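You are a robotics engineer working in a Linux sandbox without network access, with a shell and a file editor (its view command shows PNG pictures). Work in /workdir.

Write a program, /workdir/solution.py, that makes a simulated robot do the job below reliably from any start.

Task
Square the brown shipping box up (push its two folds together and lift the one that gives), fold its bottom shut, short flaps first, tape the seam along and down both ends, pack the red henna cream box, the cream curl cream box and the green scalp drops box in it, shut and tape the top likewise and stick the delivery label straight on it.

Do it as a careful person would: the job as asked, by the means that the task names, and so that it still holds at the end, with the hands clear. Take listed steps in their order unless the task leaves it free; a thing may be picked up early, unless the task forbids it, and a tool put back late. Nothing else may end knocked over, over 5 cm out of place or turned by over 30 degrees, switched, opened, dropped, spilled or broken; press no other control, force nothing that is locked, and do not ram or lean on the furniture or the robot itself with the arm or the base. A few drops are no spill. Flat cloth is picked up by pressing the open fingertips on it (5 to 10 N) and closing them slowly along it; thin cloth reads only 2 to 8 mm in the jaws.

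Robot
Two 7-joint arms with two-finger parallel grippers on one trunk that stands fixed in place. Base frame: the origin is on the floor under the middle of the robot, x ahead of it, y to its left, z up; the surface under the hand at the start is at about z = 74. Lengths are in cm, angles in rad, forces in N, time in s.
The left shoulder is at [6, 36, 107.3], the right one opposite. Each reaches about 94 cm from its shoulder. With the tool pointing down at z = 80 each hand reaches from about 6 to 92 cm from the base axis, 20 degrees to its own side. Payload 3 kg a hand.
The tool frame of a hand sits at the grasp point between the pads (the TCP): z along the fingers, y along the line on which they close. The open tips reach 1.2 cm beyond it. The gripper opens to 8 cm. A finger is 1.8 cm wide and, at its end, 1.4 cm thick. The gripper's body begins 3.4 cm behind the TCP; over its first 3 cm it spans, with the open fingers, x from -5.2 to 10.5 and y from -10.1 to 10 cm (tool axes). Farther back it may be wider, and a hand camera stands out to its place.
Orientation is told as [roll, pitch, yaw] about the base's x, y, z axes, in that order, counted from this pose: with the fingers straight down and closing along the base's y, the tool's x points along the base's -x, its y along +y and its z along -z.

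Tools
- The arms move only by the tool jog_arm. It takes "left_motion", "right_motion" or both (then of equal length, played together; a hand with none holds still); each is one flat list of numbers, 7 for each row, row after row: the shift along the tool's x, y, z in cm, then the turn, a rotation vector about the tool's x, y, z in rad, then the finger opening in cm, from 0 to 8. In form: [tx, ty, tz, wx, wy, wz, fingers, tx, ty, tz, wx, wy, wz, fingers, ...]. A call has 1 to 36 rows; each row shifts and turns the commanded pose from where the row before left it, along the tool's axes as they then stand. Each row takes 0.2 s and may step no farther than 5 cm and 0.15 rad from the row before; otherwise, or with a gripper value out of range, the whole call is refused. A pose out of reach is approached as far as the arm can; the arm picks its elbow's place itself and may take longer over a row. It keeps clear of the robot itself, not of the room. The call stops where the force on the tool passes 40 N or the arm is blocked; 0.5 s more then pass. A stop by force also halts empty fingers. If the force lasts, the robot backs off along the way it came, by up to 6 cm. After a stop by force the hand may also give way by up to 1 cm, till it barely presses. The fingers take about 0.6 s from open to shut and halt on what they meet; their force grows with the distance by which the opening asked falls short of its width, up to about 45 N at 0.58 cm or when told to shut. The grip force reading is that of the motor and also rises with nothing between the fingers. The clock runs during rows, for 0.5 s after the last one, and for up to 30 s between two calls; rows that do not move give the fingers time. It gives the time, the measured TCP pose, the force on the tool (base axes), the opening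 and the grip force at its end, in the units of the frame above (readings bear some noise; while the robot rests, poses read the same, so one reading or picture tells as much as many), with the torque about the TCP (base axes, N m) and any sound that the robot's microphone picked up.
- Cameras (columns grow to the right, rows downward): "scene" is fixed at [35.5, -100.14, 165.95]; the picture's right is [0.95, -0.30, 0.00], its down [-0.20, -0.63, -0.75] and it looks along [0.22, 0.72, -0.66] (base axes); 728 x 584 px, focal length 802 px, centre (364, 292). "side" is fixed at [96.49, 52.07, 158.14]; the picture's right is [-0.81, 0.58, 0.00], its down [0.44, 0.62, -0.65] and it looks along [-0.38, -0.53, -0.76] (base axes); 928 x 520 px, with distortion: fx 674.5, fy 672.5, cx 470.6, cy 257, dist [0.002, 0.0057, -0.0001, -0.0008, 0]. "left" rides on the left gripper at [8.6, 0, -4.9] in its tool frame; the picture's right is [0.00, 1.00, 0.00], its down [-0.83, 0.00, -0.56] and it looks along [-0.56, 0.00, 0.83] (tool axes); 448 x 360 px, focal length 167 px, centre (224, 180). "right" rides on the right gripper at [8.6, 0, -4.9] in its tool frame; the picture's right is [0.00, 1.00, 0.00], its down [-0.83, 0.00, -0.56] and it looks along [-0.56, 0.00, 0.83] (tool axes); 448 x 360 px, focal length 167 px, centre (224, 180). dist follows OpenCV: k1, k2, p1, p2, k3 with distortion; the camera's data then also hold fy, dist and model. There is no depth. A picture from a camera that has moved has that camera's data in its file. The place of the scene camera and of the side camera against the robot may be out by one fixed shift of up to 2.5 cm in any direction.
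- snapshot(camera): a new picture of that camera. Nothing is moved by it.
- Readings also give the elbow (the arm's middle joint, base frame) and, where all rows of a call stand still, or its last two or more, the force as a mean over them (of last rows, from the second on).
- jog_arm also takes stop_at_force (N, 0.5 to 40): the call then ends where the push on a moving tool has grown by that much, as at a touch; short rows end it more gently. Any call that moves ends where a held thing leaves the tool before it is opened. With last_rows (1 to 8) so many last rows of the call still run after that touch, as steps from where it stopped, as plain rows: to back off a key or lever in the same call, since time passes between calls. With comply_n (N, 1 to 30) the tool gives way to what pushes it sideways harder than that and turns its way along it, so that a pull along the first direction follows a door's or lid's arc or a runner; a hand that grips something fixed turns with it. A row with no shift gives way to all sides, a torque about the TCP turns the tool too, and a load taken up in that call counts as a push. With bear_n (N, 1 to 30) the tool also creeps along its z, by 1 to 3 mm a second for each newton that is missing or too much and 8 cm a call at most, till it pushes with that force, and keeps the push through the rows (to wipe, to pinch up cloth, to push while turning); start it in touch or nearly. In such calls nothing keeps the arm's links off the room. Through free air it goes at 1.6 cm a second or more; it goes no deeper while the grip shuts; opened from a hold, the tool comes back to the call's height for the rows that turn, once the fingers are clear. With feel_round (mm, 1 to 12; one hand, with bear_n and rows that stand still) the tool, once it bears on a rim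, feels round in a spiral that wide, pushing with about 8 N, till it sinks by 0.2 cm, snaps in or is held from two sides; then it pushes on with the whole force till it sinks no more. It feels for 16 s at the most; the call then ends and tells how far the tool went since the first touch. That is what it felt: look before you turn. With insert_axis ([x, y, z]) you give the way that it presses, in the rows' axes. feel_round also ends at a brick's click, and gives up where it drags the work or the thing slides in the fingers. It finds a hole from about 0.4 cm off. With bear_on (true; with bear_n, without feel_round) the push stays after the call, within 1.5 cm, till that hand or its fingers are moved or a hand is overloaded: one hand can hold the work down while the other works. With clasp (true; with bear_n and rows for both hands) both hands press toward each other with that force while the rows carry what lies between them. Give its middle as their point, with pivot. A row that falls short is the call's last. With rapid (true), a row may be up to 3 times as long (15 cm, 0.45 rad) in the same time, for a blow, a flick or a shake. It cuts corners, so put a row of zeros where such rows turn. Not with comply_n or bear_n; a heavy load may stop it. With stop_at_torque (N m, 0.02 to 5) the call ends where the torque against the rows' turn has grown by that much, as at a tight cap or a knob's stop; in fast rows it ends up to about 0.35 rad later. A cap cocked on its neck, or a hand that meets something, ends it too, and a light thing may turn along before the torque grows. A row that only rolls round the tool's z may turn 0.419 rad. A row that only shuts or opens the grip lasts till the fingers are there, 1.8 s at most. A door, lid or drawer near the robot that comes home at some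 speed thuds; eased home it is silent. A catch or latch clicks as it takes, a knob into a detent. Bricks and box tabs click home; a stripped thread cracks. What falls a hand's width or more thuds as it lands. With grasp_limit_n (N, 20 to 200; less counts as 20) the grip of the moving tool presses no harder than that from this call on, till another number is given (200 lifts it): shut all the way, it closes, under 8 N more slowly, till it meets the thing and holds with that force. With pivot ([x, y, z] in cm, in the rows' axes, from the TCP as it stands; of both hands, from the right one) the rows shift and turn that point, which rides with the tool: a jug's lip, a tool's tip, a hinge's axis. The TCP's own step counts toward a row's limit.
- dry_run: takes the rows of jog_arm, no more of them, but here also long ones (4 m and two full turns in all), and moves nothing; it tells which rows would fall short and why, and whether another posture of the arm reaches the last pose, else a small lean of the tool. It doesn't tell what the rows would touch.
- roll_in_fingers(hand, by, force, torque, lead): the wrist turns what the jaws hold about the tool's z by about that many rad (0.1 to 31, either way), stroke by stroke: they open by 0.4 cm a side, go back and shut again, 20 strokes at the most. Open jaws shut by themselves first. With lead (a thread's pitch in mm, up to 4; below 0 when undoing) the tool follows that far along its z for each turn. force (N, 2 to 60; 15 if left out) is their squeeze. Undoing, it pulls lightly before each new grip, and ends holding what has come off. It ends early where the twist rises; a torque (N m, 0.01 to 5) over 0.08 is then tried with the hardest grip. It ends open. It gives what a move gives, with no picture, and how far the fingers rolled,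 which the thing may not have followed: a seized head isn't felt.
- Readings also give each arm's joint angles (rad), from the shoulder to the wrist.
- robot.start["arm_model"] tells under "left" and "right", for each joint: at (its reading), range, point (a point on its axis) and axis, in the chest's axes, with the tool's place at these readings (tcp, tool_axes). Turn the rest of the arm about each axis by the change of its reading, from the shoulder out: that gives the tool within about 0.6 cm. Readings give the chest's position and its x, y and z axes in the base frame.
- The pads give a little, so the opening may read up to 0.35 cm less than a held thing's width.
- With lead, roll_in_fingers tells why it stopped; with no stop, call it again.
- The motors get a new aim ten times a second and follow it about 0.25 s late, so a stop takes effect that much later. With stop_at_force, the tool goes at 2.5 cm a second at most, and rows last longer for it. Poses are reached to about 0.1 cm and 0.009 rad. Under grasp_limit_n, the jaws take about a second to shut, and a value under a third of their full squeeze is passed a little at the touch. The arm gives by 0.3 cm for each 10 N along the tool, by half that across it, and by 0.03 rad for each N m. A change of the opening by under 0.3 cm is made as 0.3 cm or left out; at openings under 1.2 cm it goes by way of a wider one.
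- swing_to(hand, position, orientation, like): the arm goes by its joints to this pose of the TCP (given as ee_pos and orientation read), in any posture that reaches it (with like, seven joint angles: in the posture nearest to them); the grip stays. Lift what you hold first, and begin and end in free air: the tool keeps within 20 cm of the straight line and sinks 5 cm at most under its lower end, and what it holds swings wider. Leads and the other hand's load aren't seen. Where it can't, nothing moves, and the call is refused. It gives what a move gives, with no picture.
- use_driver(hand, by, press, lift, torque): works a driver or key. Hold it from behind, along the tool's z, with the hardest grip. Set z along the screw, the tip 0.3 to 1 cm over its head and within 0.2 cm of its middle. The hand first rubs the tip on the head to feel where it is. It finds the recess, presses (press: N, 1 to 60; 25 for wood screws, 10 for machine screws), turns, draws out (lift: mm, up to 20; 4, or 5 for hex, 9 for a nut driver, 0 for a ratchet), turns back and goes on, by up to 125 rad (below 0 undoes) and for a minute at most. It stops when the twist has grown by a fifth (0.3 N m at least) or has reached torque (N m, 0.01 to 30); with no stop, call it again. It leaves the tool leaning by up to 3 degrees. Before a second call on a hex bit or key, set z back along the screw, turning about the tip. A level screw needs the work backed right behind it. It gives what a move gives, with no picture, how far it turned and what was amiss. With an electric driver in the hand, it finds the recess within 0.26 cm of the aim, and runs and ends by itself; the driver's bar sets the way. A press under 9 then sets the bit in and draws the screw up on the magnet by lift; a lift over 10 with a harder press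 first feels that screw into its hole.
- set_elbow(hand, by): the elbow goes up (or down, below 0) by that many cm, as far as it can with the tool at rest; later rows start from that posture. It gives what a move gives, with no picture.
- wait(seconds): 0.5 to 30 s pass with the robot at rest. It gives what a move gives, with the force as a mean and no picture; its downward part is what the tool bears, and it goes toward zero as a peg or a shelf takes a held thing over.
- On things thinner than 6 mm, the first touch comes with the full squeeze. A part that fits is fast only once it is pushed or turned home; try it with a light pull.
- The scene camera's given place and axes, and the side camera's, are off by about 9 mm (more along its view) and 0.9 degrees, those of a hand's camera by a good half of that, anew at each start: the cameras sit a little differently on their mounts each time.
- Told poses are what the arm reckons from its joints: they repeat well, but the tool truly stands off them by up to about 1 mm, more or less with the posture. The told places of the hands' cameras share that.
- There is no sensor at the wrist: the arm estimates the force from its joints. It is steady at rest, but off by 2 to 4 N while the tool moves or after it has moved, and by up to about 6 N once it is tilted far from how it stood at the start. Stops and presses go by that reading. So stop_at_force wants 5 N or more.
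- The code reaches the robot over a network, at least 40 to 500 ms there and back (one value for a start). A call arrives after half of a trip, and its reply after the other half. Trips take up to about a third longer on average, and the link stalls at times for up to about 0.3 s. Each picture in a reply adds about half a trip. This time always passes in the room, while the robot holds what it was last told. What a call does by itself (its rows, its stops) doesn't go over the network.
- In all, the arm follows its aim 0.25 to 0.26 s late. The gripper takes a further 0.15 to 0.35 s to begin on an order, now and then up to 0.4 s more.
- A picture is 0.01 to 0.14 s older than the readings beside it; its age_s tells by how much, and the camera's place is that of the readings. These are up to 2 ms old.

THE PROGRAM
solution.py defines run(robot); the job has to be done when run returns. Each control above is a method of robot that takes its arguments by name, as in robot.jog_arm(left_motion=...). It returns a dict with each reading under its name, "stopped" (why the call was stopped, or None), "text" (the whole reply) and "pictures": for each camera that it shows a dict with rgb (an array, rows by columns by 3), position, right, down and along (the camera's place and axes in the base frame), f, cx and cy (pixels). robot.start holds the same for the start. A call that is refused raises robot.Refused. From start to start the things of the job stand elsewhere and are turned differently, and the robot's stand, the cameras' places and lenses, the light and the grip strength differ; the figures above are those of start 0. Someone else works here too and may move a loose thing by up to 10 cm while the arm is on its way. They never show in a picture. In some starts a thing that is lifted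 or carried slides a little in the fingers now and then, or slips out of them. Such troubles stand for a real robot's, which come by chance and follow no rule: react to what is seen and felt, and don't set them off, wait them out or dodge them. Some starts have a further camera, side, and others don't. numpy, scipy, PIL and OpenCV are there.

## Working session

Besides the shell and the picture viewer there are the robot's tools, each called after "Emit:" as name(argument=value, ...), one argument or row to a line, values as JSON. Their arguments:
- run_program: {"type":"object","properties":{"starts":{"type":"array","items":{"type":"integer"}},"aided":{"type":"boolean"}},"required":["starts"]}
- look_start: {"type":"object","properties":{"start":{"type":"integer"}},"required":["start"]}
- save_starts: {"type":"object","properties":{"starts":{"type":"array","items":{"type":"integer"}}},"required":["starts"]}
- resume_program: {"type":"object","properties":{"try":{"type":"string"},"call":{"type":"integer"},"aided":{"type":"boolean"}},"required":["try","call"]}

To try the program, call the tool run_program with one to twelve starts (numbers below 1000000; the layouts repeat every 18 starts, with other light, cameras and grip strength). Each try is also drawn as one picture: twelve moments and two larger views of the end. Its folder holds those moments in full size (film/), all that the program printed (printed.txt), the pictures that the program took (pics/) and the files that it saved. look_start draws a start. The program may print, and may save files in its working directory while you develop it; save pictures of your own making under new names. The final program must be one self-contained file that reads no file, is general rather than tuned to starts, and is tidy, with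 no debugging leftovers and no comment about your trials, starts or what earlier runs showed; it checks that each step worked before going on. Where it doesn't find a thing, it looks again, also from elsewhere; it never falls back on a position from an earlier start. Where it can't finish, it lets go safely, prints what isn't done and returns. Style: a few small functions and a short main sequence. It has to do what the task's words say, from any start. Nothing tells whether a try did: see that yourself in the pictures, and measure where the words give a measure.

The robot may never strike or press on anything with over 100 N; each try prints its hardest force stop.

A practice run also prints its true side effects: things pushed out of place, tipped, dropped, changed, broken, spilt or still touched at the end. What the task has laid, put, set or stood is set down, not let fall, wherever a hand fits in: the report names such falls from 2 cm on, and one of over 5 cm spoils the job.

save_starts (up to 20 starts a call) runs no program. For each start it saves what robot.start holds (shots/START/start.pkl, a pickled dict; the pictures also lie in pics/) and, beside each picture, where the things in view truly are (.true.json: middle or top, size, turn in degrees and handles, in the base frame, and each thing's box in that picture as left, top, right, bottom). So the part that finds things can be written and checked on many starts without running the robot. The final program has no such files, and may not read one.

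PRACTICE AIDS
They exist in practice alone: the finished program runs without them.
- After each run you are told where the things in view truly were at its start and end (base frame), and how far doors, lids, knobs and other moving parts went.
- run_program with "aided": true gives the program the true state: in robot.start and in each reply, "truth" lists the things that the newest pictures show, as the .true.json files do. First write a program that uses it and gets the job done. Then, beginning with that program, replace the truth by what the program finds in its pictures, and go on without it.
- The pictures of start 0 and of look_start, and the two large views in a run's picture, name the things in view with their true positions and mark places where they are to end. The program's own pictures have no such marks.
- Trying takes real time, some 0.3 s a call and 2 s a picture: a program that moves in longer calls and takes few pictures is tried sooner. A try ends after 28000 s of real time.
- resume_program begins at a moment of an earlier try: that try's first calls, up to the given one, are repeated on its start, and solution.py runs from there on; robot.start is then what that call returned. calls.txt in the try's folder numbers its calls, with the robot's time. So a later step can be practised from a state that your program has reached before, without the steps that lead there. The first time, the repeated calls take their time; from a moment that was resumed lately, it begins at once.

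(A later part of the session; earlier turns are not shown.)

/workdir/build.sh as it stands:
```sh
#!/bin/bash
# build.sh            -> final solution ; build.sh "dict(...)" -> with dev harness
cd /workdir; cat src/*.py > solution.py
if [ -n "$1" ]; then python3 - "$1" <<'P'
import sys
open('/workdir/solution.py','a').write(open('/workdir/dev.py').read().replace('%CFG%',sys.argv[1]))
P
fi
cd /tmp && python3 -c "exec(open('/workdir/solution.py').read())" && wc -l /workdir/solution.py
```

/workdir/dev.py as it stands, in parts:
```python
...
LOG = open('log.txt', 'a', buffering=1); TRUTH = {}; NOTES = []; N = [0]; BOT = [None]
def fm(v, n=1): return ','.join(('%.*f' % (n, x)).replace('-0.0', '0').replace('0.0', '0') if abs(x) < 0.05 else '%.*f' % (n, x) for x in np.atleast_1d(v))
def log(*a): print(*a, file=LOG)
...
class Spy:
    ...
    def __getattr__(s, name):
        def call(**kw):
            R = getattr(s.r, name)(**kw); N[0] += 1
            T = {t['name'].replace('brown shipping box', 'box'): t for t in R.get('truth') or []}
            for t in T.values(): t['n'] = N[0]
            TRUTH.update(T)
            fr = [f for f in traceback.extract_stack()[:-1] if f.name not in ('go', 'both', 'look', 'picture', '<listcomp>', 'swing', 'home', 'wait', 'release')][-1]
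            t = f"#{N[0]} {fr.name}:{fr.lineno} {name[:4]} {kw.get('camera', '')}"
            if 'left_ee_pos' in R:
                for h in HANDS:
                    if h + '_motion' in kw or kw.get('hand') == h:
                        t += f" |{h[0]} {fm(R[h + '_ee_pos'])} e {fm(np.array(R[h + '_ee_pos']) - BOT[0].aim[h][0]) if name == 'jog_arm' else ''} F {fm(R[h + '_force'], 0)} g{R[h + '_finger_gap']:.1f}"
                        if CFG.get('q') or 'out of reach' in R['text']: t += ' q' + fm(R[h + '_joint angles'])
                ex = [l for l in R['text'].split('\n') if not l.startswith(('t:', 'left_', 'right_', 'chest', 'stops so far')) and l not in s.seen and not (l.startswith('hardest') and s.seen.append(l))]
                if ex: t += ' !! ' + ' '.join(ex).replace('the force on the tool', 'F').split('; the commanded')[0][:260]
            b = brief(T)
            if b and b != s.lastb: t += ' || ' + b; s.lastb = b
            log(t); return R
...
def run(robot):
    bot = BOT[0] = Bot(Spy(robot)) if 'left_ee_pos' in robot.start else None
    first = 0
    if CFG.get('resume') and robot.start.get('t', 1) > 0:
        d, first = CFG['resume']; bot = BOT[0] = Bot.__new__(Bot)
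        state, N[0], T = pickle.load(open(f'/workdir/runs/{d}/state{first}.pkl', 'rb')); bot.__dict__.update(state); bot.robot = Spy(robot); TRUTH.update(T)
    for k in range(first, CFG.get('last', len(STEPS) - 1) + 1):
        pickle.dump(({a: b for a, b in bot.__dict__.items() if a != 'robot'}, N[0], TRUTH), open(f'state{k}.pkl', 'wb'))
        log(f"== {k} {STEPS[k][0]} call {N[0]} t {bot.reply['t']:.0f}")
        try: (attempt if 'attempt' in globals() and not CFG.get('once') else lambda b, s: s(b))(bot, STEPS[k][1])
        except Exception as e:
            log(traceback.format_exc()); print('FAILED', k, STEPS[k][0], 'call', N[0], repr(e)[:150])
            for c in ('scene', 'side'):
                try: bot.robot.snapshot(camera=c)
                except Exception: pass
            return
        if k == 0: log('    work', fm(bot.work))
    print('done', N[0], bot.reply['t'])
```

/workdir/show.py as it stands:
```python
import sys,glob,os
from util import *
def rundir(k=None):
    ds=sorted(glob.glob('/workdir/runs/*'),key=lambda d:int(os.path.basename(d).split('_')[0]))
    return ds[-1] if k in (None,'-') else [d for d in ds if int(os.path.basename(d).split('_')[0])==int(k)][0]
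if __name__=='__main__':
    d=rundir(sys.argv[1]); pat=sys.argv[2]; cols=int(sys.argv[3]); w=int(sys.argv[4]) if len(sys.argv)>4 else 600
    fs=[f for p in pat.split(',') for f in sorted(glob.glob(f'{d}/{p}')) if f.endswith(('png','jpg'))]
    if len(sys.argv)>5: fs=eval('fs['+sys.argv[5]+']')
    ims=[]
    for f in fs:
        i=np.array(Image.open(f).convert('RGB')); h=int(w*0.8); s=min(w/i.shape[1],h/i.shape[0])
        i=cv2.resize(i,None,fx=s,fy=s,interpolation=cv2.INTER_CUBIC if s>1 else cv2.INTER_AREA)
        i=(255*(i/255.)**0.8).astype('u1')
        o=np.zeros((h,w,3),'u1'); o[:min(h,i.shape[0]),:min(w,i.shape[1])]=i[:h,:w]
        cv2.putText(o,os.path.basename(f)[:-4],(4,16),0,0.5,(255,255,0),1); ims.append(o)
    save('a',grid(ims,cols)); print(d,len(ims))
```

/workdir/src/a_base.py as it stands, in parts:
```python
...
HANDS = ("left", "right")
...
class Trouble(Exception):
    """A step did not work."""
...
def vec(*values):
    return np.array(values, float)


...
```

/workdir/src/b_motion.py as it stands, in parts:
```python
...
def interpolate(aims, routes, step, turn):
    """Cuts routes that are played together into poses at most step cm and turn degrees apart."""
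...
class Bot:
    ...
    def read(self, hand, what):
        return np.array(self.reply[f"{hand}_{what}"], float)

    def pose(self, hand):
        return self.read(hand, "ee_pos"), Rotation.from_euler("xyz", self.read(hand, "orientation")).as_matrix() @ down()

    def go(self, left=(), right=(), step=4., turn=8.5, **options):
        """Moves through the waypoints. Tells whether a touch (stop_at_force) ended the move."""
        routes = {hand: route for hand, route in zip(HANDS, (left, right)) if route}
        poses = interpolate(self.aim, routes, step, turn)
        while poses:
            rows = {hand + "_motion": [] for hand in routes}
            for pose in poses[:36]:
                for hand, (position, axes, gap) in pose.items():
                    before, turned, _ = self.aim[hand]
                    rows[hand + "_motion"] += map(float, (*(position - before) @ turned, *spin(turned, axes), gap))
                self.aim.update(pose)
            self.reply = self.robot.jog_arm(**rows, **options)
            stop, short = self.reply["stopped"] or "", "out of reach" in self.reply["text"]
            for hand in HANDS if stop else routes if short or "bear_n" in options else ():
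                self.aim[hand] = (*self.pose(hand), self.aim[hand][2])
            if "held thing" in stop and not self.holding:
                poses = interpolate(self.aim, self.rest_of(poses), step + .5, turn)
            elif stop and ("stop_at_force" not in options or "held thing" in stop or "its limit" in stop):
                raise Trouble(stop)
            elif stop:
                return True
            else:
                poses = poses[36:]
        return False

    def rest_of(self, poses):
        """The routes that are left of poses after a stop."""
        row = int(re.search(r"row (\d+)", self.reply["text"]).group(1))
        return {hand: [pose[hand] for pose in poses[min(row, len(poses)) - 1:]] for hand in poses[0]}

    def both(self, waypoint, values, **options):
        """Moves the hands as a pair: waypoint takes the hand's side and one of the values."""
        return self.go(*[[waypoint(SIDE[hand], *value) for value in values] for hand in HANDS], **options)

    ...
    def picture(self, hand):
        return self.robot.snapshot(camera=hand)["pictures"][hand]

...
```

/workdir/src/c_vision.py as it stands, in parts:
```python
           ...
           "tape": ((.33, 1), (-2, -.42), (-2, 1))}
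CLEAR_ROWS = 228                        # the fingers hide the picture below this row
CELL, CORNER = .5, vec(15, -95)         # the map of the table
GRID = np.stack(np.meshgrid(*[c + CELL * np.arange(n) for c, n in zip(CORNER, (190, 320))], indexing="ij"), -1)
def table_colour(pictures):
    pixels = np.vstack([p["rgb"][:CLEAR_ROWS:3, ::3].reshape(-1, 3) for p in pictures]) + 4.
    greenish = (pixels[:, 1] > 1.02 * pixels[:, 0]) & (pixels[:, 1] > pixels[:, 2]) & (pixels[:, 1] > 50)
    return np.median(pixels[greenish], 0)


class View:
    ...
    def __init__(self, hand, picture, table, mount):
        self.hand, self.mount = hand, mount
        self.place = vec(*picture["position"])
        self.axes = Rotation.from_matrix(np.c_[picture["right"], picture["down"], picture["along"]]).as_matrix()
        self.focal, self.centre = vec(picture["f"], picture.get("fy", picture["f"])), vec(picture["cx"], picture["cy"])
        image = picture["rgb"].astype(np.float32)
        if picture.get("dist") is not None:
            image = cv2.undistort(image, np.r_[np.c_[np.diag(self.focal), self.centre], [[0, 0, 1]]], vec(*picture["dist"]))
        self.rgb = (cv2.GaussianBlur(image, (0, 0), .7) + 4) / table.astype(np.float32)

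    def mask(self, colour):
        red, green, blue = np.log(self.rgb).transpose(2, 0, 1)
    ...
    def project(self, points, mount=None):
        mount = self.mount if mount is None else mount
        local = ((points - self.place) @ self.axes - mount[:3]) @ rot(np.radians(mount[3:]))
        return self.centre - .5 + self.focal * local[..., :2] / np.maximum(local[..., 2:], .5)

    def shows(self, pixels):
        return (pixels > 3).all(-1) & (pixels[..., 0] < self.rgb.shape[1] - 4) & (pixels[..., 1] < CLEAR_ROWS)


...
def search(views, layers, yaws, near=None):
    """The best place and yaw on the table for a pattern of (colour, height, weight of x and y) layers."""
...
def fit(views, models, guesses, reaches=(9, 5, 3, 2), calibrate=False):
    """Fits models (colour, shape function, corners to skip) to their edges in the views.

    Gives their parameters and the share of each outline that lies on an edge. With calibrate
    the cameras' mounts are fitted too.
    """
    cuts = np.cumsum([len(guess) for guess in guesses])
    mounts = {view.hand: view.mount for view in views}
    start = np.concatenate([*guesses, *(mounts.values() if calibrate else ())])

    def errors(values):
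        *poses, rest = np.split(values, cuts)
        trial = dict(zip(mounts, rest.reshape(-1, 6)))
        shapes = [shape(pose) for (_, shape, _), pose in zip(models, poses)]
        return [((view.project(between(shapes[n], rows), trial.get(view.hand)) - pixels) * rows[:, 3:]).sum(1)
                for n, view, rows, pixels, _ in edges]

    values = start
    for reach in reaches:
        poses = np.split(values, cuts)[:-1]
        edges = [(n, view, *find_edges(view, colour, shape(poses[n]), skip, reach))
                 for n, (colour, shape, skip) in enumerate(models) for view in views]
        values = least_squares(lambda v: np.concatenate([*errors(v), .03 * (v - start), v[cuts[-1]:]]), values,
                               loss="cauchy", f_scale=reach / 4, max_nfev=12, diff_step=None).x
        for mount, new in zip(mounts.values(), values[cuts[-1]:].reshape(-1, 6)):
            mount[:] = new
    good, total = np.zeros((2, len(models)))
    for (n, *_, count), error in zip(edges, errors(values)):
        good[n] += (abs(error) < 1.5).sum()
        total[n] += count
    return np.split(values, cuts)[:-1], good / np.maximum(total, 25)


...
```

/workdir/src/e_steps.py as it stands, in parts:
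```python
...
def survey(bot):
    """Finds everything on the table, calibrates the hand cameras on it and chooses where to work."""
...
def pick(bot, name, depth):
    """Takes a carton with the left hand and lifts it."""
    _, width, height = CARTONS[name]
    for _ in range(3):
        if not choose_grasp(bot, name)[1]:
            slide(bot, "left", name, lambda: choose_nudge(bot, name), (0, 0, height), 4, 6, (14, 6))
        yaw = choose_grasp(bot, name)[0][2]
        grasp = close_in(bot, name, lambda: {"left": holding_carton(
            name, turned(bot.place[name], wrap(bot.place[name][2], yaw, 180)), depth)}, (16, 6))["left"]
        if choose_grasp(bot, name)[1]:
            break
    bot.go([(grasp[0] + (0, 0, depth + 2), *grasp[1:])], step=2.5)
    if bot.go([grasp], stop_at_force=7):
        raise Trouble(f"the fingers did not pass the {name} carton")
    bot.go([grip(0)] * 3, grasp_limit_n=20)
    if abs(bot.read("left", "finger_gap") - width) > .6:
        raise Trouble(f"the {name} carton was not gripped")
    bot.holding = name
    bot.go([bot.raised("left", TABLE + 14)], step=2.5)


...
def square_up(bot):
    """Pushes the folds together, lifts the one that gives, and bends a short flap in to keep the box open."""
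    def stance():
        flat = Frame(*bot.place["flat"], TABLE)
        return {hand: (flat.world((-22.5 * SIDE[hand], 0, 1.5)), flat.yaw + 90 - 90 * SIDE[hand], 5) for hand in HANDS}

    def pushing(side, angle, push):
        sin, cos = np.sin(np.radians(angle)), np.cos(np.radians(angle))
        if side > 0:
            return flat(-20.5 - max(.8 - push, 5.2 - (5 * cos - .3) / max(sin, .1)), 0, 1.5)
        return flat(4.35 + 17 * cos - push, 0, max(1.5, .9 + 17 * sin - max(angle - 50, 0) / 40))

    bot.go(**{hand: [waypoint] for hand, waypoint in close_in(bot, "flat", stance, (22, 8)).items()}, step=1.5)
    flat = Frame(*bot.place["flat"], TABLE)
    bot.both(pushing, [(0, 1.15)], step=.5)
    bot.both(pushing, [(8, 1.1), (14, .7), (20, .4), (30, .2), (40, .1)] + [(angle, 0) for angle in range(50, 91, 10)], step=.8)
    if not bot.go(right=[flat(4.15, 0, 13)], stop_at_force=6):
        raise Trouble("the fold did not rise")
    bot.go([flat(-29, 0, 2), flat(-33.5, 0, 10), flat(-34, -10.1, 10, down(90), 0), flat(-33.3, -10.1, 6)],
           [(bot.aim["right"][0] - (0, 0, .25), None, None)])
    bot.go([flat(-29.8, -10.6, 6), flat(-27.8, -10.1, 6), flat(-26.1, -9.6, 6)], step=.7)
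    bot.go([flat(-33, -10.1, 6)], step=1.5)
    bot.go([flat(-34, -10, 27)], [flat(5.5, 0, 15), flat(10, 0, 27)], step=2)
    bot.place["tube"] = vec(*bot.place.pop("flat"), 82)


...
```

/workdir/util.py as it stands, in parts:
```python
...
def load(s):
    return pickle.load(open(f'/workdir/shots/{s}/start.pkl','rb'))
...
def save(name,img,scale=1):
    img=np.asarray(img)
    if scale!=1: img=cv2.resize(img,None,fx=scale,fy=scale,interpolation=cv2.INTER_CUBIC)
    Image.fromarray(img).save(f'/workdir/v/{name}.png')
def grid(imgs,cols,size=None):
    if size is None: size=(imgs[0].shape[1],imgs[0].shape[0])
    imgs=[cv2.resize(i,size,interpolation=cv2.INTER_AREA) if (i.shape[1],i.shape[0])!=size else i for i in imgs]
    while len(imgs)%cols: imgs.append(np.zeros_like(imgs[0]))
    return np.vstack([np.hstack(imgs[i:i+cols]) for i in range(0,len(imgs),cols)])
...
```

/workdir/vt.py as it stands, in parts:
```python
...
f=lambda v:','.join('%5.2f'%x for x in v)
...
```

Emit:
run_program(
  starts=[0,5,13],
  aided=true,
)

```text
start 0: the program ran to its end; ended at 76 s after 38 calls; force stops 0; side effects: none; picture: runs/049_start0/film.png
truly, at the start (base frame, cm): brown shipping box middle [58.4, -13.1, 74.2], turned -175.0 degrees; red henna cream box middle [56.9, 7.7, 75.8], turned -102.0 degrees; brown shipping box inside top [58.0, -8.7, 82.8], turned -175.0 degrees; cream curl cream box middle [54.7, 16.5, 75.9], turned -81.0 degrees; green scalp drops box middle [60.2, 32.4, 75.8], turned 177.0 degrees; delivery label middle [75.4, 3.5, 81.5], turned -58.0 degrees; brown shipping box left top flap middle [62.6, -21.8, 74.9], turned to 0.0 degrees (shut 90.0, open 0.0); brown shipping box front top flap middle [59.2, -22.5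, 74.2], turned to 0.0 degrees (shut 90.0, open 0.0); brown shipping box left wall middle [61.9, -12.9, 74.9], turned to 2.0 degrees (shut 90.0, open 0.0); brown shipping box back top flap middle [42.2, -23.9, 75.2], turned to 0.0 degrees (shut 90.0, open 0.0); brown shipping box right top flap middle [38.7, -23.7, 74.5], turned to -0.0 degrees (shut 90.0, open 0.0); brown shipping box back wall middle [41.5, -14.5, 75.2], turned to 178.0 degrees (shut 90.0, open 0.0); brown shipping box left bottom flap middle [61.2, -3.9, 74.9], turned to 0.0 degrees (shut 90.0, open 0.0); label feeder middle [77.6, 4.8, 77.7], turned -58.0 degrees; brown shipping box front bottom flap middle [57.6, -3.8, 74.2], turned to 0.0 degrees (shut 90.0, open 0.0); red tape gun middle [67.0, -59.2, 76.9], turned 2.0 degrees
truly, at the end (base frame, cm): brown shipping box middle [58.4, -13.1, 74.2], turned -175.0 degrees; red henna cream box middle [46.0, 25.1, 75.8], turned 120.0 degrees; brown shipping box inside top [58.0, -8.7, 82.8], turned -175.0 degrees; cream curl cream box middle [54.7, 16.5, 75.9], turned -81.0 degrees; green scalp drops box middle [60.2, 32.4, 75.8], turned 177.0 degrees; delivery label middle [75.4, 3.5, 81.5], turned -58.0 degrees; brown shipping box back wall middle [41.5, -14.5, 75.2], turned to 178.0 degrees (shut 90.0, open 0.0); brown shipping box back top flap middle [42.2, -23.9, 75.2], turned to 0.0 degrees (shut 90.0, open 0.0); brown shipping box back bottom flap middle [40.7, -5.1, 75.2], turned to 0.0 degrees (shut 90.0, open 0.0); brown shipping box right top flap middle [38.7, -23.7, 74.5], turned to -0.0 degrees (shut 90.0, open 0.0); brown shipping box right bottom flap middle [37.2, -5.8, 74.5], turned to -0.0 degrees (shut 90.0, open 0.0); brown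 shipping box left wall middle [61.9, -12.9, 74.9], turned to 2.0 degrees (shut 90.0, open 0.0); brown shipping box front top flap middle [59.2, -22.5, 74.2], turned to 0.0 degrees (shut 90.0, open 0.0); brown shipping box front bottom flap middle [57.6, -3.8, 74.2], turned to 0.0 degrees (shut 90.0, open 0.0); brown shipping box left top flap middle [62.6, -21.8, 74.9], turned to 0.0 degrees (shut 90.0, open 0.0); brown shipping box left bottom flap middle [61.2, -3.9, 74.9], turned to 0.0 degrees (shut 90.0, open 0.0)
truly, parts that move: brown shipping box left top flap turns from 90 (shut) to 0 (open) degrees: 0 at the start, 0 to 0 on the way, 0 at the end; brown shipping box front top flap turns from 90 (shut) to 0 (open) degrees: 0 at the start, 0 to 0 on the way, 0 at the end; brown shipping box left wall turns from 90 (shut) to 0 (open) degrees: 2 at the start, 2 to 2 on the way, 2 at the end; brown shipping box back top flap turns from 90 (shut) to 0 (open) degrees: 0 at the start, 0 to 0 on the way, 0 at the end; brown shipping box right top flap turns from 90 (shut) to 0 (open) degrees: -0 at the start, -0 to -0 on the way, -0 at the end; brown shipping box back wall turns from 90 (shut) to 0 (open) degrees: 178 at the start, 178 to 178 on the way, 178 at the end; brown shipping box left bottom flap turns from 90 (shut) to 0 (open) degrees: 0 at the start, 0 to 0 on the way, 0 at the end; brown shipping box front bottom flap turns from 90 (shut) to 0 (open) degrees: 0 at the start, 0 to 0 on the way, 0 at the end
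FAILED 1 making room call 36 Trouble('the flat is not where it was')

start 5: the program ran to its end; ended at 42 s after 26 calls; force stops 0; side effects: none; picture: runs/049_start5/film.png
truly, at the start (base frame, cm): brown shipping box middle [61.1, -17.3, 74.2], turned -90.0 degrees; red henna cream box middle [50.0, 9.5, 75.8], turned 6.0 degrees; brown shipping box inside top [56.6, -17.3, 82.8], turned -90.0 degrees; cream curl cream box middle [69.6, 15.2, 75.9], turned 118.0 degrees; green scalp drops box middle [64.3, 30.7, 75.8], turned 115.0 degrees; delivery label middle [85.9, 1.9, 81.5], turned -88.0 degrees; brown shipping box left bottom flap middle [52.0, -13.9, 74.9], turned to 0.0 degrees (shut 90.0, open 0.0); brown shipping box front bottom flap middle [51.7, -17.4, 74.2], turned to 0.0 degrees (shut 90.0, open 0.0); brown shipping box left wall middle [61.0, -13.8, 74.9], turned to 2.0 degrees (shut 90.0, open 0.0); brown shipping box back bottom flap middle [51.8, -34.4, 75.2], turned to 0.0 degrees (shut 90.0, open 0.0); brown shipping box left top flap middle [70.0, -13.7, 74.9], turned to 0.0 degrees (shut 90.0, open 0.0); brown shipping box back wall middle [61.2, -34.3, 75.2], turned to 178.0 degrees (shut 90.0, open 0.0); brown shipping box front top flap middle [70.5, -17.2, 74.2], turned to 0.0 degrees (shut 90.0, open 0.0); brown shipping box right bottom flap middle [52.2, -37.9, 74.5], turned to -0.0 degrees (shut 90.0, open 0.0); brown shipping box right wall middle [61.2, -37.8, 74.5], turned to 2.0 degrees (shut 90.0, open 0.0); brown shipping box back top flap middle [70.6, -34.2, 75.2], turned to 0.0 degrees (shut 90.0, open 0.0)
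truly, at the end (base frame, cm): brown shipping box middle [61.1, -17.3, 74.2], turned -90.0 degrees; red henna cream box middle [50.0, 9.5, 75.8], turned 6.0 degrees; brown shipping box inside top [56.6, -17.3, 82.8], turned -90.0 degrees; cream curl cream box middle [69.6, 15.2, 75.9], turned 118.0 degrees; green scalp drops box middle [64.3, 30.7, 75.8], turned 115.0 degrees; delivery label middle [85.9, 1.9, 81.5], turned -88.0 degrees; brown shipping box back bottom flap middle [51.8, -34.4, 75.2], turned to 0.0 degrees (shut 90.0, open 0.0); brown shipping box back wall middle [61.2, -34.3, 75.2], turned to 178.0 degrees (shut 90.0, open 0.0); brown shipping box right bottom flap middle [52.2, -37.9, 74.5], turned to -0.0 degrees (shut 90.0, open 0.0); brown shipping box front bottom flap middle [51.7, -17.4, 74.2], turned to 0.0 degrees (shut 90.0, open 0.0); brown shipping box right wall middle [61.2, -37.8, 74.5], turned to 2.0 degrees (shut 90.0, open 0.0); brown shipping box left bottom flap middle [52.0, -13.9, 74.9], turned to 0.0 degrees (shut 90.0, open 0.0); brown shipping box left wall middle [61.0, -13.8, 74.9], turned to 2.0 degrees (shut 90.0, open 0.0); brown shipping box back top flap middle [70.6, -34.2, 75.2], turned to 0.0 degrees (shut 90.0, open 0.0); brown shipping box right top flap middle [70.2, -37.7, 74.5], turned to -0.0 degrees (shut 90.0, open 0.0); brown shipping box front top flap middle [70.5, -17.2, 74.2], turned to 0.0 degrees (shut 90.0, open 0.0)
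truly, parts that move: brown shipping box left bottom flap turns from 90 (shut) to 0 (open) degrees: 0 at the start, 0 to 0 on the way, 0 at the end; brown shipping box front bottom flap turns from 90 (shut) to 0 (open) degrees: 0 at the start, 0 to 0 on the way, 0 at the end; brown shipping box left wall turns from 90 (shut) to 0 (open) degrees: 2 at the start, 2 to 2 on the way, 2 at the end; brown shipping box back bottom flap turns from 90 (shut) to 0 (open) degrees: 0 at the start, 0 to 0 on the way, 0 at the end; brown shipping box left top flap turns from 90 (shut) to 0 (open) degrees: 0 at the start, 0 to 0 on the way, 0 at the end; brown shipping box back wall turns from 90 (shut) to 0 (open) degrees: 178 at the start, 178 to 178 on the way, 178 at the end; brown shipping box front top flap turns from 90 (shut) to 0 (open) degrees: 0 at the start, 0 to 0 on the way, 0 at the end; brown shipping box right bottom flap turns from 90 (shut) to 0 (open) degrees: -0 at the start, -0 to -0 on the way, -0 at the end
FAILED 1 making room call 23 Refused('row 1 steps farther than a row can; nothing moved')

start 13: the program ran to its end; ended at 56 s after 38 calls; force stops 0; side effects: none; picture: runs/049_start13/film.png
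truly, at the start (base frame, cm): brown shipping box middle [59.2, -21.8, 74.2], turned -1.0 degrees; red henna cream box middle [48.0, 1.5, 75.8], turned 91.0 degrees; brown shipping box inside top [59.1, -26.3, 82.8], turned -1.0 degrees; cream curl cream box middle [72.3, 10.1, 75.9], turned -93.0 degrees; green scalp drops box middle [49.9, 19.4, 75.8], turned -23.0 degrees; delivery label middle [68.7, -0.5, 81.5], turned -88.0 degrees; brown shipping box left wall middle [55.7, -21.8, 74.9], turned to 2.0 degrees (shut 90.0, open 0.0); brown shipping box left bottom flap middle [55.6, -30.8, 74.9], turned to 0.0 degrees (shut 90.0, open 0.0); brown shipping box front bottom flap middle [59.1, -31.2, 74.2], turned to 0.0 degrees (shut 90.0, open 0.0); brown shipping box left top flap middle [55.8, -12.8, 74.9], turned to 0.0 degrees (shut 90.0, open 0.0); brown shipping box front top flap middle [59.3, -12.5, 74.2], turned to 0.0 degrees (shut 90.0, open 0.0); brown shipping box back wall middle [76.2, -22.0, 75.2], turned to 178.0 degrees (shut 90.0, open 0.0); brown shipping box back bottom flap middle [76.1, -31.4, 75.2], turned to 0.0 degrees (shut 90.0, open 0.0); brown shipping box back top flap middle [76.3, -12.7, 75.2], turned to 0.0 degrees (shut 90.0, open 0.0); label feeder middle [71.3, -0.4, 77.7], turned -88.0 degrees; brown shipping box right bottom flap middle [79.6, -31.1, 74.5], turned to -0.0 degrees (shut 90.0, open 0.0)
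truly, at the end (base frame, cm): brown shipping box middle [59.2, -21.8, 74.2], turned -1.0 degrees; red henna cream box middle [61.0, 18.9, 75.8], turned -30.0 degrees; brown shipping box inside top [59.1, -26.3, 82.8], turned -1.0 degrees; cream curl cream box middle [72.3, 10.1, 75.9], turned -93.0 degrees; green scalp drops box middle [49.9, 19.4, 75.8], turned -23.0 degrees; delivery label middle [68.7, -0.5, 81.5], turned -88.0 degrees; brown shipping box back wall middle [76.2, -22.0, 75.2], turned to 178.0 degrees (shut 90.0, open 0.0); brown shipping box back bottom flap middle [76.1, -31.4, 75.2], turned to 0.0 degrees (shut 90.0, open 0.0); brown shipping box back top flap middle [76.3, -12.7, 75.2], turned to 0.0 degrees (shut 90.0, open 0.0); brown shipping box right bottom flap middle [79.6, -31.1, 74.5], turned to -0.0 degrees (shut 90.0, open 0.0); brown shipping box right top flap middle [79.8, -13.1, 74.5], turned to -0.0 degrees (shut 90.0, open 0.0); brown shipping box left wall middle [55.7, -21.8, 74.9], turned to 2.0 degrees (shut 90.0, open 0.0); brown shipping box front bottom flap middle [59.1, -31.2, 74.2], turned to 0.0 degrees (shut 90.0, open 0.0); brown shipping box front top flap middle [59.3, -12.5, 74.2], turned to 0.0 degrees (shut 90.0, open 0.0); brown shipping box left bottom flap middle [55.6, -30.8, 74.9], turned to 0.0 degrees (shut 90.0, open 0.0); brown shipping box left top flap middle [55.8, -12.8, 74.9], turned to 0.0 degrees (shut 90.0, open 0.0)
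truly, parts that move: brown shipping box left wall turns from 90 (shut) to 0 (open) degrees: 2 at the start, 2 to 2 on the way, 2 at the end; brown shipping box left bottom flap turns from 90 (shut) to 0 (open) degrees: 0 at the start, 0 to 0 on the way, 0 at the end; brown shipping box front bottom flap turns from 90 (shut) to 0 (open) degrees: 0 at the start, 0 to 0 on the way, 0 at the end; brown shipping box left top flap turns from 90 (shut) to 0 (open) degrees: 0 at the start, 0 to 0 on the way, 0 at the end; brown shipping box front top flap turns from 90 (shut) to 0 (open) degrees: 0 at the start, 0 to 0 on the way, 0 at the end; brown shipping box back wall turns from 90 (shut) to 0 (open) degrees: 178 at the start, 178 to 178 on the way, 178 at the end; brown shipping box back bottom flap turns from 90 (shut) to 0 (open) degrees: 0 at the start, 0 to 0 on the way, 0 at the end; brown shipping box back top flap turns from 90 (shut) to 0 (open) degrees: 0 at the start, 0 to 0 on the way, 0 at the end
FAILED 1 making room call 36 Trouble('the flat is not where it was')
```

```bash
cd /workdir && cut -c1-170 runs/049_start0/log.txt | sed -n '16,62p'; grep -A3 '#2[0-3]' runs/049_start5/log.txt | cut -c1-170 | head -12; python3 show.py - 'pics/*right.png' 3 448 '-3:'
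```

```text
#15 tour:546 snap right
    fit green 60.3,32.5,86.8 q0.85 err 0.11,0.11,-0.20 t1.9
    fit cream 54.7,16.6,8.5 q0.78 err 03,0.08,-0.53 t1.9
    fit red 56.9,7.8,-12.5 q0.79 err 03,0.08,-0.54 t1.9
    fit flat 49.6,-13.8,-175.5 q0.82 err -0.32,02,0.05 t1.9
    fit label 75.4,3.4,31.1 q1.00 err 04,-0.10,-0.86 t1.9
    fit gun 61.5,-61.1,1.6 q0.90 err -0.19,-0.07,-0.36 t1.9
    work 50.0,-15.0,-8.0
== 1 making room call 15 t 21
#16 park:661 jog_  |r 48.1,-48.0,108.1 e 0.1,0,0.1 F 0,2,-0 g8.0 !! right joints allow a turn about the tool's z of: [3.142, -3.491]
#17 close_in:597 jog_  |l 56.0,8.1,98.1 e 0,0.1,0.1 F -2,1,0 g8.0 !! left joints allow a turn about the tool's z of: [1.745, -4.538]
#18 close_in:600 jog_  |l 59.4,7.2,92.7 e -0.1,0,0 F -2,2,1 g6.9 !! left joints allow a turn about the tool's z of: [4.538, -1.745]
#19 close_in:601 snap left
    fit red 56.9,7.8,-12.6 q1.00 err 02,0.08,-0.57 t0.0
#20 close_in:600 jog_  |l 59.5,7.2,82.7 e 0,0,0 F -0,0,0 g6.9 !! left joints allow a turn about the tool's z of: [4.538, -2.443]
#21 close_in:601 snap left
    fit red 56.9,7.8,-12.6 q1.00 err 02,0.07,-0.55 t0.0
#22 pick:644 jog_  |l 59.5,7.2,79.6 e 0,0,0 F 1,0,-0 g6.9 !! left joints allow a turn about the tool's z of: [4.538, -2.443]
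#23 pick:645 jog_  |l 59.5,7.2,76.7 e 0,0,0 F -1,1,1 g6.9 !! left joints allow a turn about the tool's z of: [4.538, -2.443]
#24 pick:647 jog_  |l 59.5,7.2,76.6 e 0,0,-0.1 F -1,1,1 g5.0 !! left joints allow a turn about the tool's z of: [4.538, -2.443]
#25 pick:651 jog_  |l 59.4,7.3,87.9 e -0.1,0.1,-0.1 F -1,1,-1 g5.0 !! left joints allow a turn about the tool's z of: [4.538, -2.443]
#26 park:665 jog_  |l 43.7,23.7,79.1 e 0,0,-0.1 F -3,0,-0 g5.0 !! left joints allow a turn about the tool's z of: [2.094, -5.236]
#27 park:666 jog_  |l 43.7,23.7,76.7 e 0,0.1,0 F -2,2,-2 g5.0 !! left joints allow a turn about the tool's z of: [2.094, -5.236]
#28 park:667 jog_  |l 43.7,23.7,76.7 e 0,0,0 F -2,2,-0 g6.8 !! left joints allow a turn about the tool's z of: [2.094, -5.236]
#29 park:669 jog_  |l 43.8,23.7,92.0 e 0.1,0,0 F 1,0,-1 g6.8 !! left joints allow a turn about the tool's z of: [1.222, -5.061]
#30 park:670 snap left
    fit red 46.0,25.1,-150.1 q1.00 err 01,02,-0.11 t0.0
#31 make_room:684 jog_  |l 48.0,25.0,108.0 e 0,0,0 F -1,1,-0 g6.8 !! left joints allow a turn about the tool's z of: [3.84, -2.618] ||  B 58.4,-13.1,74.2 y-175 t0
#32 close_in:597 jog_  |r 48.1,-48.0,108.1 e 0.1,0,0.1 F -0,0,-0 g8.0 !! right joints allow a turn about the tool's z of: [3.142, -3.491]
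#33 close_in:600 jog_  |r 46.7,-14.0,101.2 e 0.1,0,0.1 F 0,-2,-1 g8.0 !! right joints allow a turn about the tool's z of: [0.873, -5.585] || W=2 B 58.4,-13.1,74.2 y-175 t
#34 close_in:601 snap right
    fit flat 49.9,-13.8,-175.7 q0.79 err 03,01,-0.21 t0.0
#35 close_in:600 jog_  |r 46.9,-14.2,86.1 e 0,-0.1,0 F -0,2,0 g8.0 !! right joints allow a turn about the tool's z of: [0.0, -6.283]
#36 close_in:601 snap right
    fit flat 50.6,-21.2,-174.4 q0.47 err 0.70,-7.32,1.11 t0.0
    fit flat 50.0,-14.1,-177.9 q0.28 err 03,-0.27,-2.36 t0.0
Traceback (most recent call last):
  File "solution.py", line 1101, in run
    try: (attempt if 'attempt' in globals() and not CFG.get('once') else lambda b, s: s(b))(bot, STEPS[k][1])
         ~~~~~~~~~~~~~~~~~~~~~~~~~~~~~~~~~~~~~~~~~~~~~~~~~~~~~~~~~~~~~~~~~~~~~~~~~~~~~~~~~~^^^^^^^^^^^^^^^^^^
  File "solution.py", line 1101, in <lambda>
    try: (attempt if 'attempt' in globals() and not CFG.get('once') else lambda b, s: s(b))(bot, STEPS[k][1])
                                                                                      ~^^^
  File "solution.py", line 685, in make_room
    slide(bot, "right", "flat", lambda: choose_flat_path(bot), (3, 0, 1.4), 8, 12, (24, 9))
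    ~~~~~^^^^^^^^^^^^^^^^^^^^^^^^^^^^^^^^^^^^^^^^^^^^^^^^^^^^^^^^^^^^^^^^^^^^^^^^^^^^^^^^^^
  File "solution.py", line 617, in slide
#20 close_in:600 jog_  |l 50.2,6.7,82.8 e 0,0,0 F -1,-0,3 g6.9 !! left joints allow a turn about the tool's z of: [3.491, -3.665]
#21 close_in:601 snap left
    fit red 50.1,8.6,-83.3 q0.36 err 0.06,-0.86,0.69 t0.0
    fit red 86.1,-202.5,-130.7 q0.51 err 36.12,-212.04,-46.66 t0.0
#22 close_in:597 jog_  |l 50.2,6.8,92.8 e 0,0,0.1 F 2,-1,2 g6.9 !! left joints allow a turn about the tool's z of: [3.491, -2.793]
#23 close_in:600 jog_  |l 55.7,-27.4,92.7 e -17.3,106.8,0 F -0,-1,2 g6.9 q0.8,1.2,0.4,0.5,-0.3,1.5,-0.6 !! left hand out of reach, approached as far as the arm can: row 9
Traceback (most recent call last):
  File "solution.py", line 1101, in run
    try: (attempt if 'attempt' in globals() and not CFG.get('once') else lambda b, s: s(b))(bot, STEPS[k][1])
/workdir/runs/049_start0 3
```

```bash
cd /workdir && grep -B6 '#20' runs/049_start5/log.txt | cut -c1-120; python3 - <<'E'
from util import *
fs=sorted(glob.glob('runs/049_start5/pics/*left.png'))[-2:]+sorted(glob.glob('runs/049_start0/pics/*left.png'))[-2:-1]+sorted(glob.glob('runs/049_start0/pics/*right.png'))[-3:-1]
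print(fs); save('a',grid([np.array(Image.open(f).convert('RGB')) for f in fs],3))
E
```

```text
== 1 making room call 15 t 19
#16 park:661 jog_  |r 48.0,-48.1,108.1 e 0,-0.1,0.1 F 1,2,-1 g8.0 !! right joints allow a turn about the tool's z of: [2
#17 close_in:597 jog_  |l 56.0,8.0,98.0 e 0,0,0 F -0,-1,2 g8.0 !! left joints allow a turn about the tool's z of: [1.745
#18 close_in:600 jog_  |l 50.3,6.8,92.8 e 0,0,0 F 0,-2,1 g6.9 !! left joints allow a turn about the tool's z of: [3.491,
#19 close_in:601 snap left
    fit red 49.9,9.4,-83.5 q0.99 err -0.11,-0.11,0.47 t0.0
#20 close_in:600 jog_  |l 50.2,6.7,82.8 e 0,0,0 F -1,-0,3 g6.9 !! left joints allow a turn about the tool's z of: [3.491
['runs/049_start5/pics/022_left.png', 'runs/049_start5/pics/025_left.png', 'runs/049_start0/pics/026_left.png', 'runs/049_start0/pics/018_right.png', 'runs/049_start0/pics/044_right.png']
```

View /workdir/v/a.png

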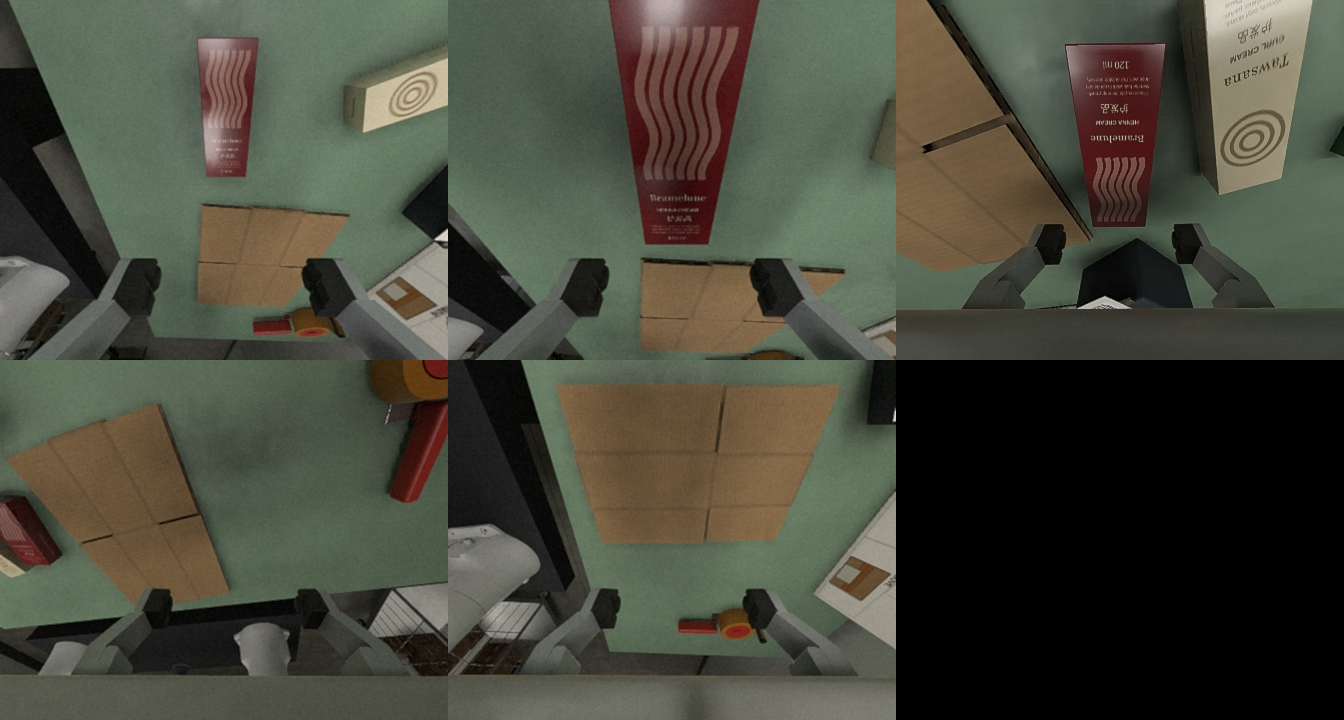

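```bash
cd /workdir && python3 - <<'E'
p='/workdir/src/c_vision.py'; s=open(p).read()
s=s.replace("CLEAR_ROWS = 228                        # the fingers hide the picture below this row\n","")
s=s.replace('p["rgb"][:CLEAR_ROWS:3, ::3]','p["rgb"][:220:3, ::3]')
s=s.replace('''/ table.astype(np.float32)
''','''/ table.astype(np.float32)
        self.limit = vec(image.shape[1], self.project(picture["fingertips"])[1]) - 4
''')
s=s.replace('''        return (pixels > 3).all(-1) & (pixels[..., 0] < self.rgb.shape[1] - 4) & (pixels[..., 1] < CLEAR_ROWS)''','''        """Which of the pixels lie in the picture, above the fingers."""
        return ((pixels > 3) & (pixels < self.limit)).all(-1)''')
s=s.replace('''    start = np.concatenate([*guesses, *(mounts.values() if calibrate else ())])
''','''    start = np.concatenate([*guesses, *(mounts.values() if calibrate else ())])
    firmness = np.ones(len(start))
    firmness[np.r_[0, cuts[:-1]] + 2] = .2
''')
s=s.replace('''    values = start
    for reach in reaches:''','''    def residuals(values, scale):
        error = np.concatenate(errors(values)) / scale
        return np.r_[scale * np.sign(error) * np.sqrt(np.log1p(error ** 2)), firmness * (values - start)]

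    values = start
    for reach in reaches:''')
a=s.index("        values = least_squares("); b=s.index("        for mount, new in")
s=s[:a]+"        values = start + least_squares(lambda step: residuals(start + step, reach / 4), values - start, method=\"lm\",\n                                       x_scale=1., max_nfev=15 * len(start)).x\n"+s[b:]
open(p,'w').write(s)
p='/workdir/src/b_motion.py'; s=open(p).read()
s=s.replace('''        return self.robot.snapshot(camera=hand)["pictures"][hand]''','''        position, axes = self.pose(hand)
        return {**self.robot.snapshot(camera=hand)["pictures"][hand], "fingertips": position + axes @ (1, 0, 1.2)}''')
a=s.index("            self.reply = self.robot.jog_arm"); b=s.index("    def both(")
s=s[:a]+'''            self.reply = self.robot.jog_arm(**rows, **options)
            stop, text = self.reply["stopped"] or "", self.reply["text"]
            missed = max(norm(self.pose(hand)[0] - self.aim[hand][0]) for hand in routes)
            for hand in HANDS if stop else routes if "out of reach" in text or "bear_n" in options else ():
                self.aim[hand] = (*self.pose(hand), self.aim[hand][2])
            if "held thing" in stop and not self.holding:
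                poses = poses[min(int(re.search(r"row (\\d+)", text).group(1)), len(poses)) - 1:]
            elif stop and ("stop_at_force" not in options or "held thing" in stop or "its limit" in stop):
                raise Trouble(stop)
            elif stop:
                return True
            elif "out of reach" in text and missed > 2:
                raise Trouble("a pose is out of reach")
            else:
                poses = poses[36:]
            poses = interpolate(self.aim, {hand: [pose[hand] for pose in poses] for hand in routes}, step + .3, turn + .05)
        return False

'''+s[b:]
open(p,'w').write(s)
p='/workdir/src/e_steps.py'; s=open(p).read()
s=s.replace("depth)}, (16, 6))","depth)}, (16, 7.5))").replace("8, 12, (24, 9))","8, 12, (24, 14))").replace("(14, 6))","(14, 7))").replace("stance, (22, 8))","stance, (22, 10))")
open(p,'w').write(s)
p='/workdir/dev.py'; s=open(p).read()
s=s.replace("'chest', 'stops so far'","'chest', 'stops so far', 'left joints', 'right joints'")
s=s.replace("def fm(v, n=1): return ','.join(('%.*f' % (n, x)).replace('-0.0', '0').replace('0.0', '0') if abs(x) < 0.05 else","def fm(v, n=1): return ','.join('0' if abs(x) < .5 * 10 ** -n else")
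s=s.replace("log(traceback.format_exc())","log(' <- '.join(f'{f.name}:{f.lineno}' for f in traceback.extract_tb(e.__traceback__)[::-1]), repr(e))")
open(p,'w').write(s)
E
cat > sv.py <<'E'
from util import *
from scipy.spatial.transform import Rotation as _R
def survey_data(s):
    V=pickle.load(open(glob.glob(f'/workdir/runs/*_start{s}/survey.pkl')[0],'rb'))
    for v in V: v['pic']['fingertips']=np.array(v['pos'])+_R.from_euler('xyz',v['ori']).as_matrix()@np.diag([-1.,1,-1])@[1,0,1.2]
    return V
def struth(V):
    T={}
    for v in V:
        for t in v['truth'] or []: T[t['name']]=t
    return T
def flat_truth(T):
    a,b=[np.array(T['brown shipping box %s wall'%k]['centre'][:2]) for k in ('left','back')]; d=(b-a)/np.linalg.norm(b-a)
    return np.r_[a+12*d,np.degrees(np.arctan2(d[1],d[0]))]
E
sed -i 's/if s==20: save.*/print("    limits",W[0].limit,W[1].limit)/' vt.py; python3 vt.py | cut -c1-230
```

```text
18 t 1.1 3.5 L -0.30,-0.03, 0.61,-0.39, 0.21,-0.09 R  0.28, 0.19, 1.15, 0.03, 0.36, 0.66
    gr s0.49 q0.83 0.0,0.2,-0.1 | cr s0.76 q0.73 -0.0,-0.0,-0.3 | re s0.77 q0.79 -0.1,0.0,-0.7 | fl s0.95 q0.80 -0.3,-0.0,-0.1 | la s0.88 q0.99 -0.0,0.0,-0.9 | gu s0.70 q0.90 -0.1,-0.0,-0.4 |
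    limits [444.         226.94547231] [444.         225.97680234]
19 t 1.1 2.9 L  0.33,-0.04, 0.00, 0.66,-0.01, 0.59 R  0.14,-0.22, 0.22,-0.45,-0.32, 0.19
    gr s0.57 q0.97 0.0,0.1,-0.4 | cr s0.82 q0.92 -0.0,0.1,0.5 | re s0.75 q0.91 0.0,0.0,-0.7 | fl s0.96 q0.83 -0.1,-0.0,-0.2 | la s0.79 q1.00 0.1,-0.0,0.2 | gu s0.71 q0.92 -0.0,-0.0,-0.0 |
    limits [444.         225.04294716] [444.         226.05221761]
20 t 1.1 3.0 L -0.11, 0.02,-0.55, 0.04,-0.04, 0.50 R -0.16,-0.32,-0.51,-0.16,-0.38,-0.15
    gr s0.65 q0.99 0.0,-0.0,0.2 | cr s0.78 q0.88 0.0,-0.0,-0.3 | re s0.72 q0.88 0.0,-0.0,-0.1 | fl s0.95 q0.78 0.1,-0.1,-0.4 | la s0.89 q1.00 0.0,-0.0,-0.1 | gu s0.66 q0.85 0.2,-0.1,-0.2 |
    limits [444.         226.68168216] [444.         224.96281561]
21 t 1.1 4.7 L -0.04,-0.02, 0.39, 0.54,-0.17,-0.37 R -0.17, 0.02, 0.43, 0.16,-0.30, 0.57
    gr s0.62 q0.93 0.0,0.1,0.4 | cr s0.78 q0.79 0.0,0.0,0.3 | re s0.84 q0.69 0.1,0.0,-0.1 | fl s0.96 q0.70 -0.1,-0.0,-0.0 | la s0.80 q1.00 0.1,0.1,0.3 | gu s0.51 q0.89 0.1,-0.1,0.0 |
    limits [444.         226.32111331] [444.         226.10707481]
22 t 1.1 2.5 L -0.44,-0.28, 0.26, 0.09, 0.43,-0.55 R -0.09, 0.98, 0.83, 0.20, 0.23,-0.31
    gr s0.59 q0.91 -0.0,-0.0,0.6 | cr s0.87 q0.92 -0.0,0.0,0.3 | re s0.78 q0.94 0.1,0.1,0.1 | fl s0.95 q0.79 0.0,-0.0,0.1 | la s0.85 q1.00 -0.1,0.0,0.1 | gu s0.67 q0.92 0.2,0.1,0.4 |
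    limits [444.         226.27242052] [444.         232.64153979]
23 t 1.1 2.6 L  0.03, 0.68, 1.26, 0.41, 0.03,-0.32 R  0.59,-0.09,-0.60, 0.57,-0.09,-0.04
    gr s0.48 q0.90 0.2,0.2,-0.5 | cr s0.76 q0.94 0.1,0.0,-0.3 | re s0.72 q0.73 0.0,0.1,0.2 | fl s0.94 q0.84 -0.1,-0.0,-0.4 | la s0.87 q1.00 -0.2,0.0,-1.0 | gu s0.53 q0.84 -0.2,-0.0,-0.1 |
    limits [444.         225.52770826] [444.         225.50966622]
24 t 1.1 4.0 L -0.48, 0.37,-0.84, 0.07,-0.31, 0.32 R -0.46,-0.08,-0.14,-0.60, 0.54, 0.43
    gr s0.41 q0.81 -0.0,0.1,0.8 | cr s0.78 q0.75 -0.0,-0.0,-0.1 | re s0.64 q0.90 0.1,-0.1,0.2 | fl s0.92 q0.83 -0.1,-0.2,0.1 | la s0.82 q0.90 -0.1,0.0,0.4 | gu s0.70 q0.92 0.0,-0.1,0.4 |
    limits [444.         226.44456377] [444.         225.32546392]
25 t 1.1 3.3 L -0.05, 0.20,-0.52,-0.13, 1.16,-0.06 R  0.24,-0.26,-0.62, 0.03, 0.46, 0.07
    gr s0.57 q1.00 -0.1,0.1,1.1 | cr s0.78 q0.92 -0.0,0.1,0.0 | re s0.75 q0.79 0.1,0.1,0.0 | fl s0.93 q0.80 -0.1,-0.2,-0.0 | la s0.82 q1.00 -0.2,0.1,0.5 | gu s0.60 q0.90 0.0,0.0,-0.0 |
    limits [444.         226.63606177] [444.         225.54217553]
26 t 1.2 2.6 L -0.69, 0.19,-0.57, 0.19, 0.16, 0.63 R -0.26, 0.15,-0.19, 0.12,-0.32,-0.45
    gr s0.46 q0.86 0.1,0.0,0.4 | cr s0.77 q0.93 0.0,0.0,-0.5 | re s0.79 q0.84 0.2,0.1,-0.5 | fl s0.95 q0.82 0.0,0.1,-0.1 | la s0.85 q0.95 0.2,0.0,-1.0 | gu s0.70 q0.91 -0.0,0.2,-0.2 |
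    limits [444.         225.27688774] [444.         226.12039954]
```

```bash
cd /workdir && ./build.sh "dict(last=3)"
```

```text
1116 /workdir/solution.py
```

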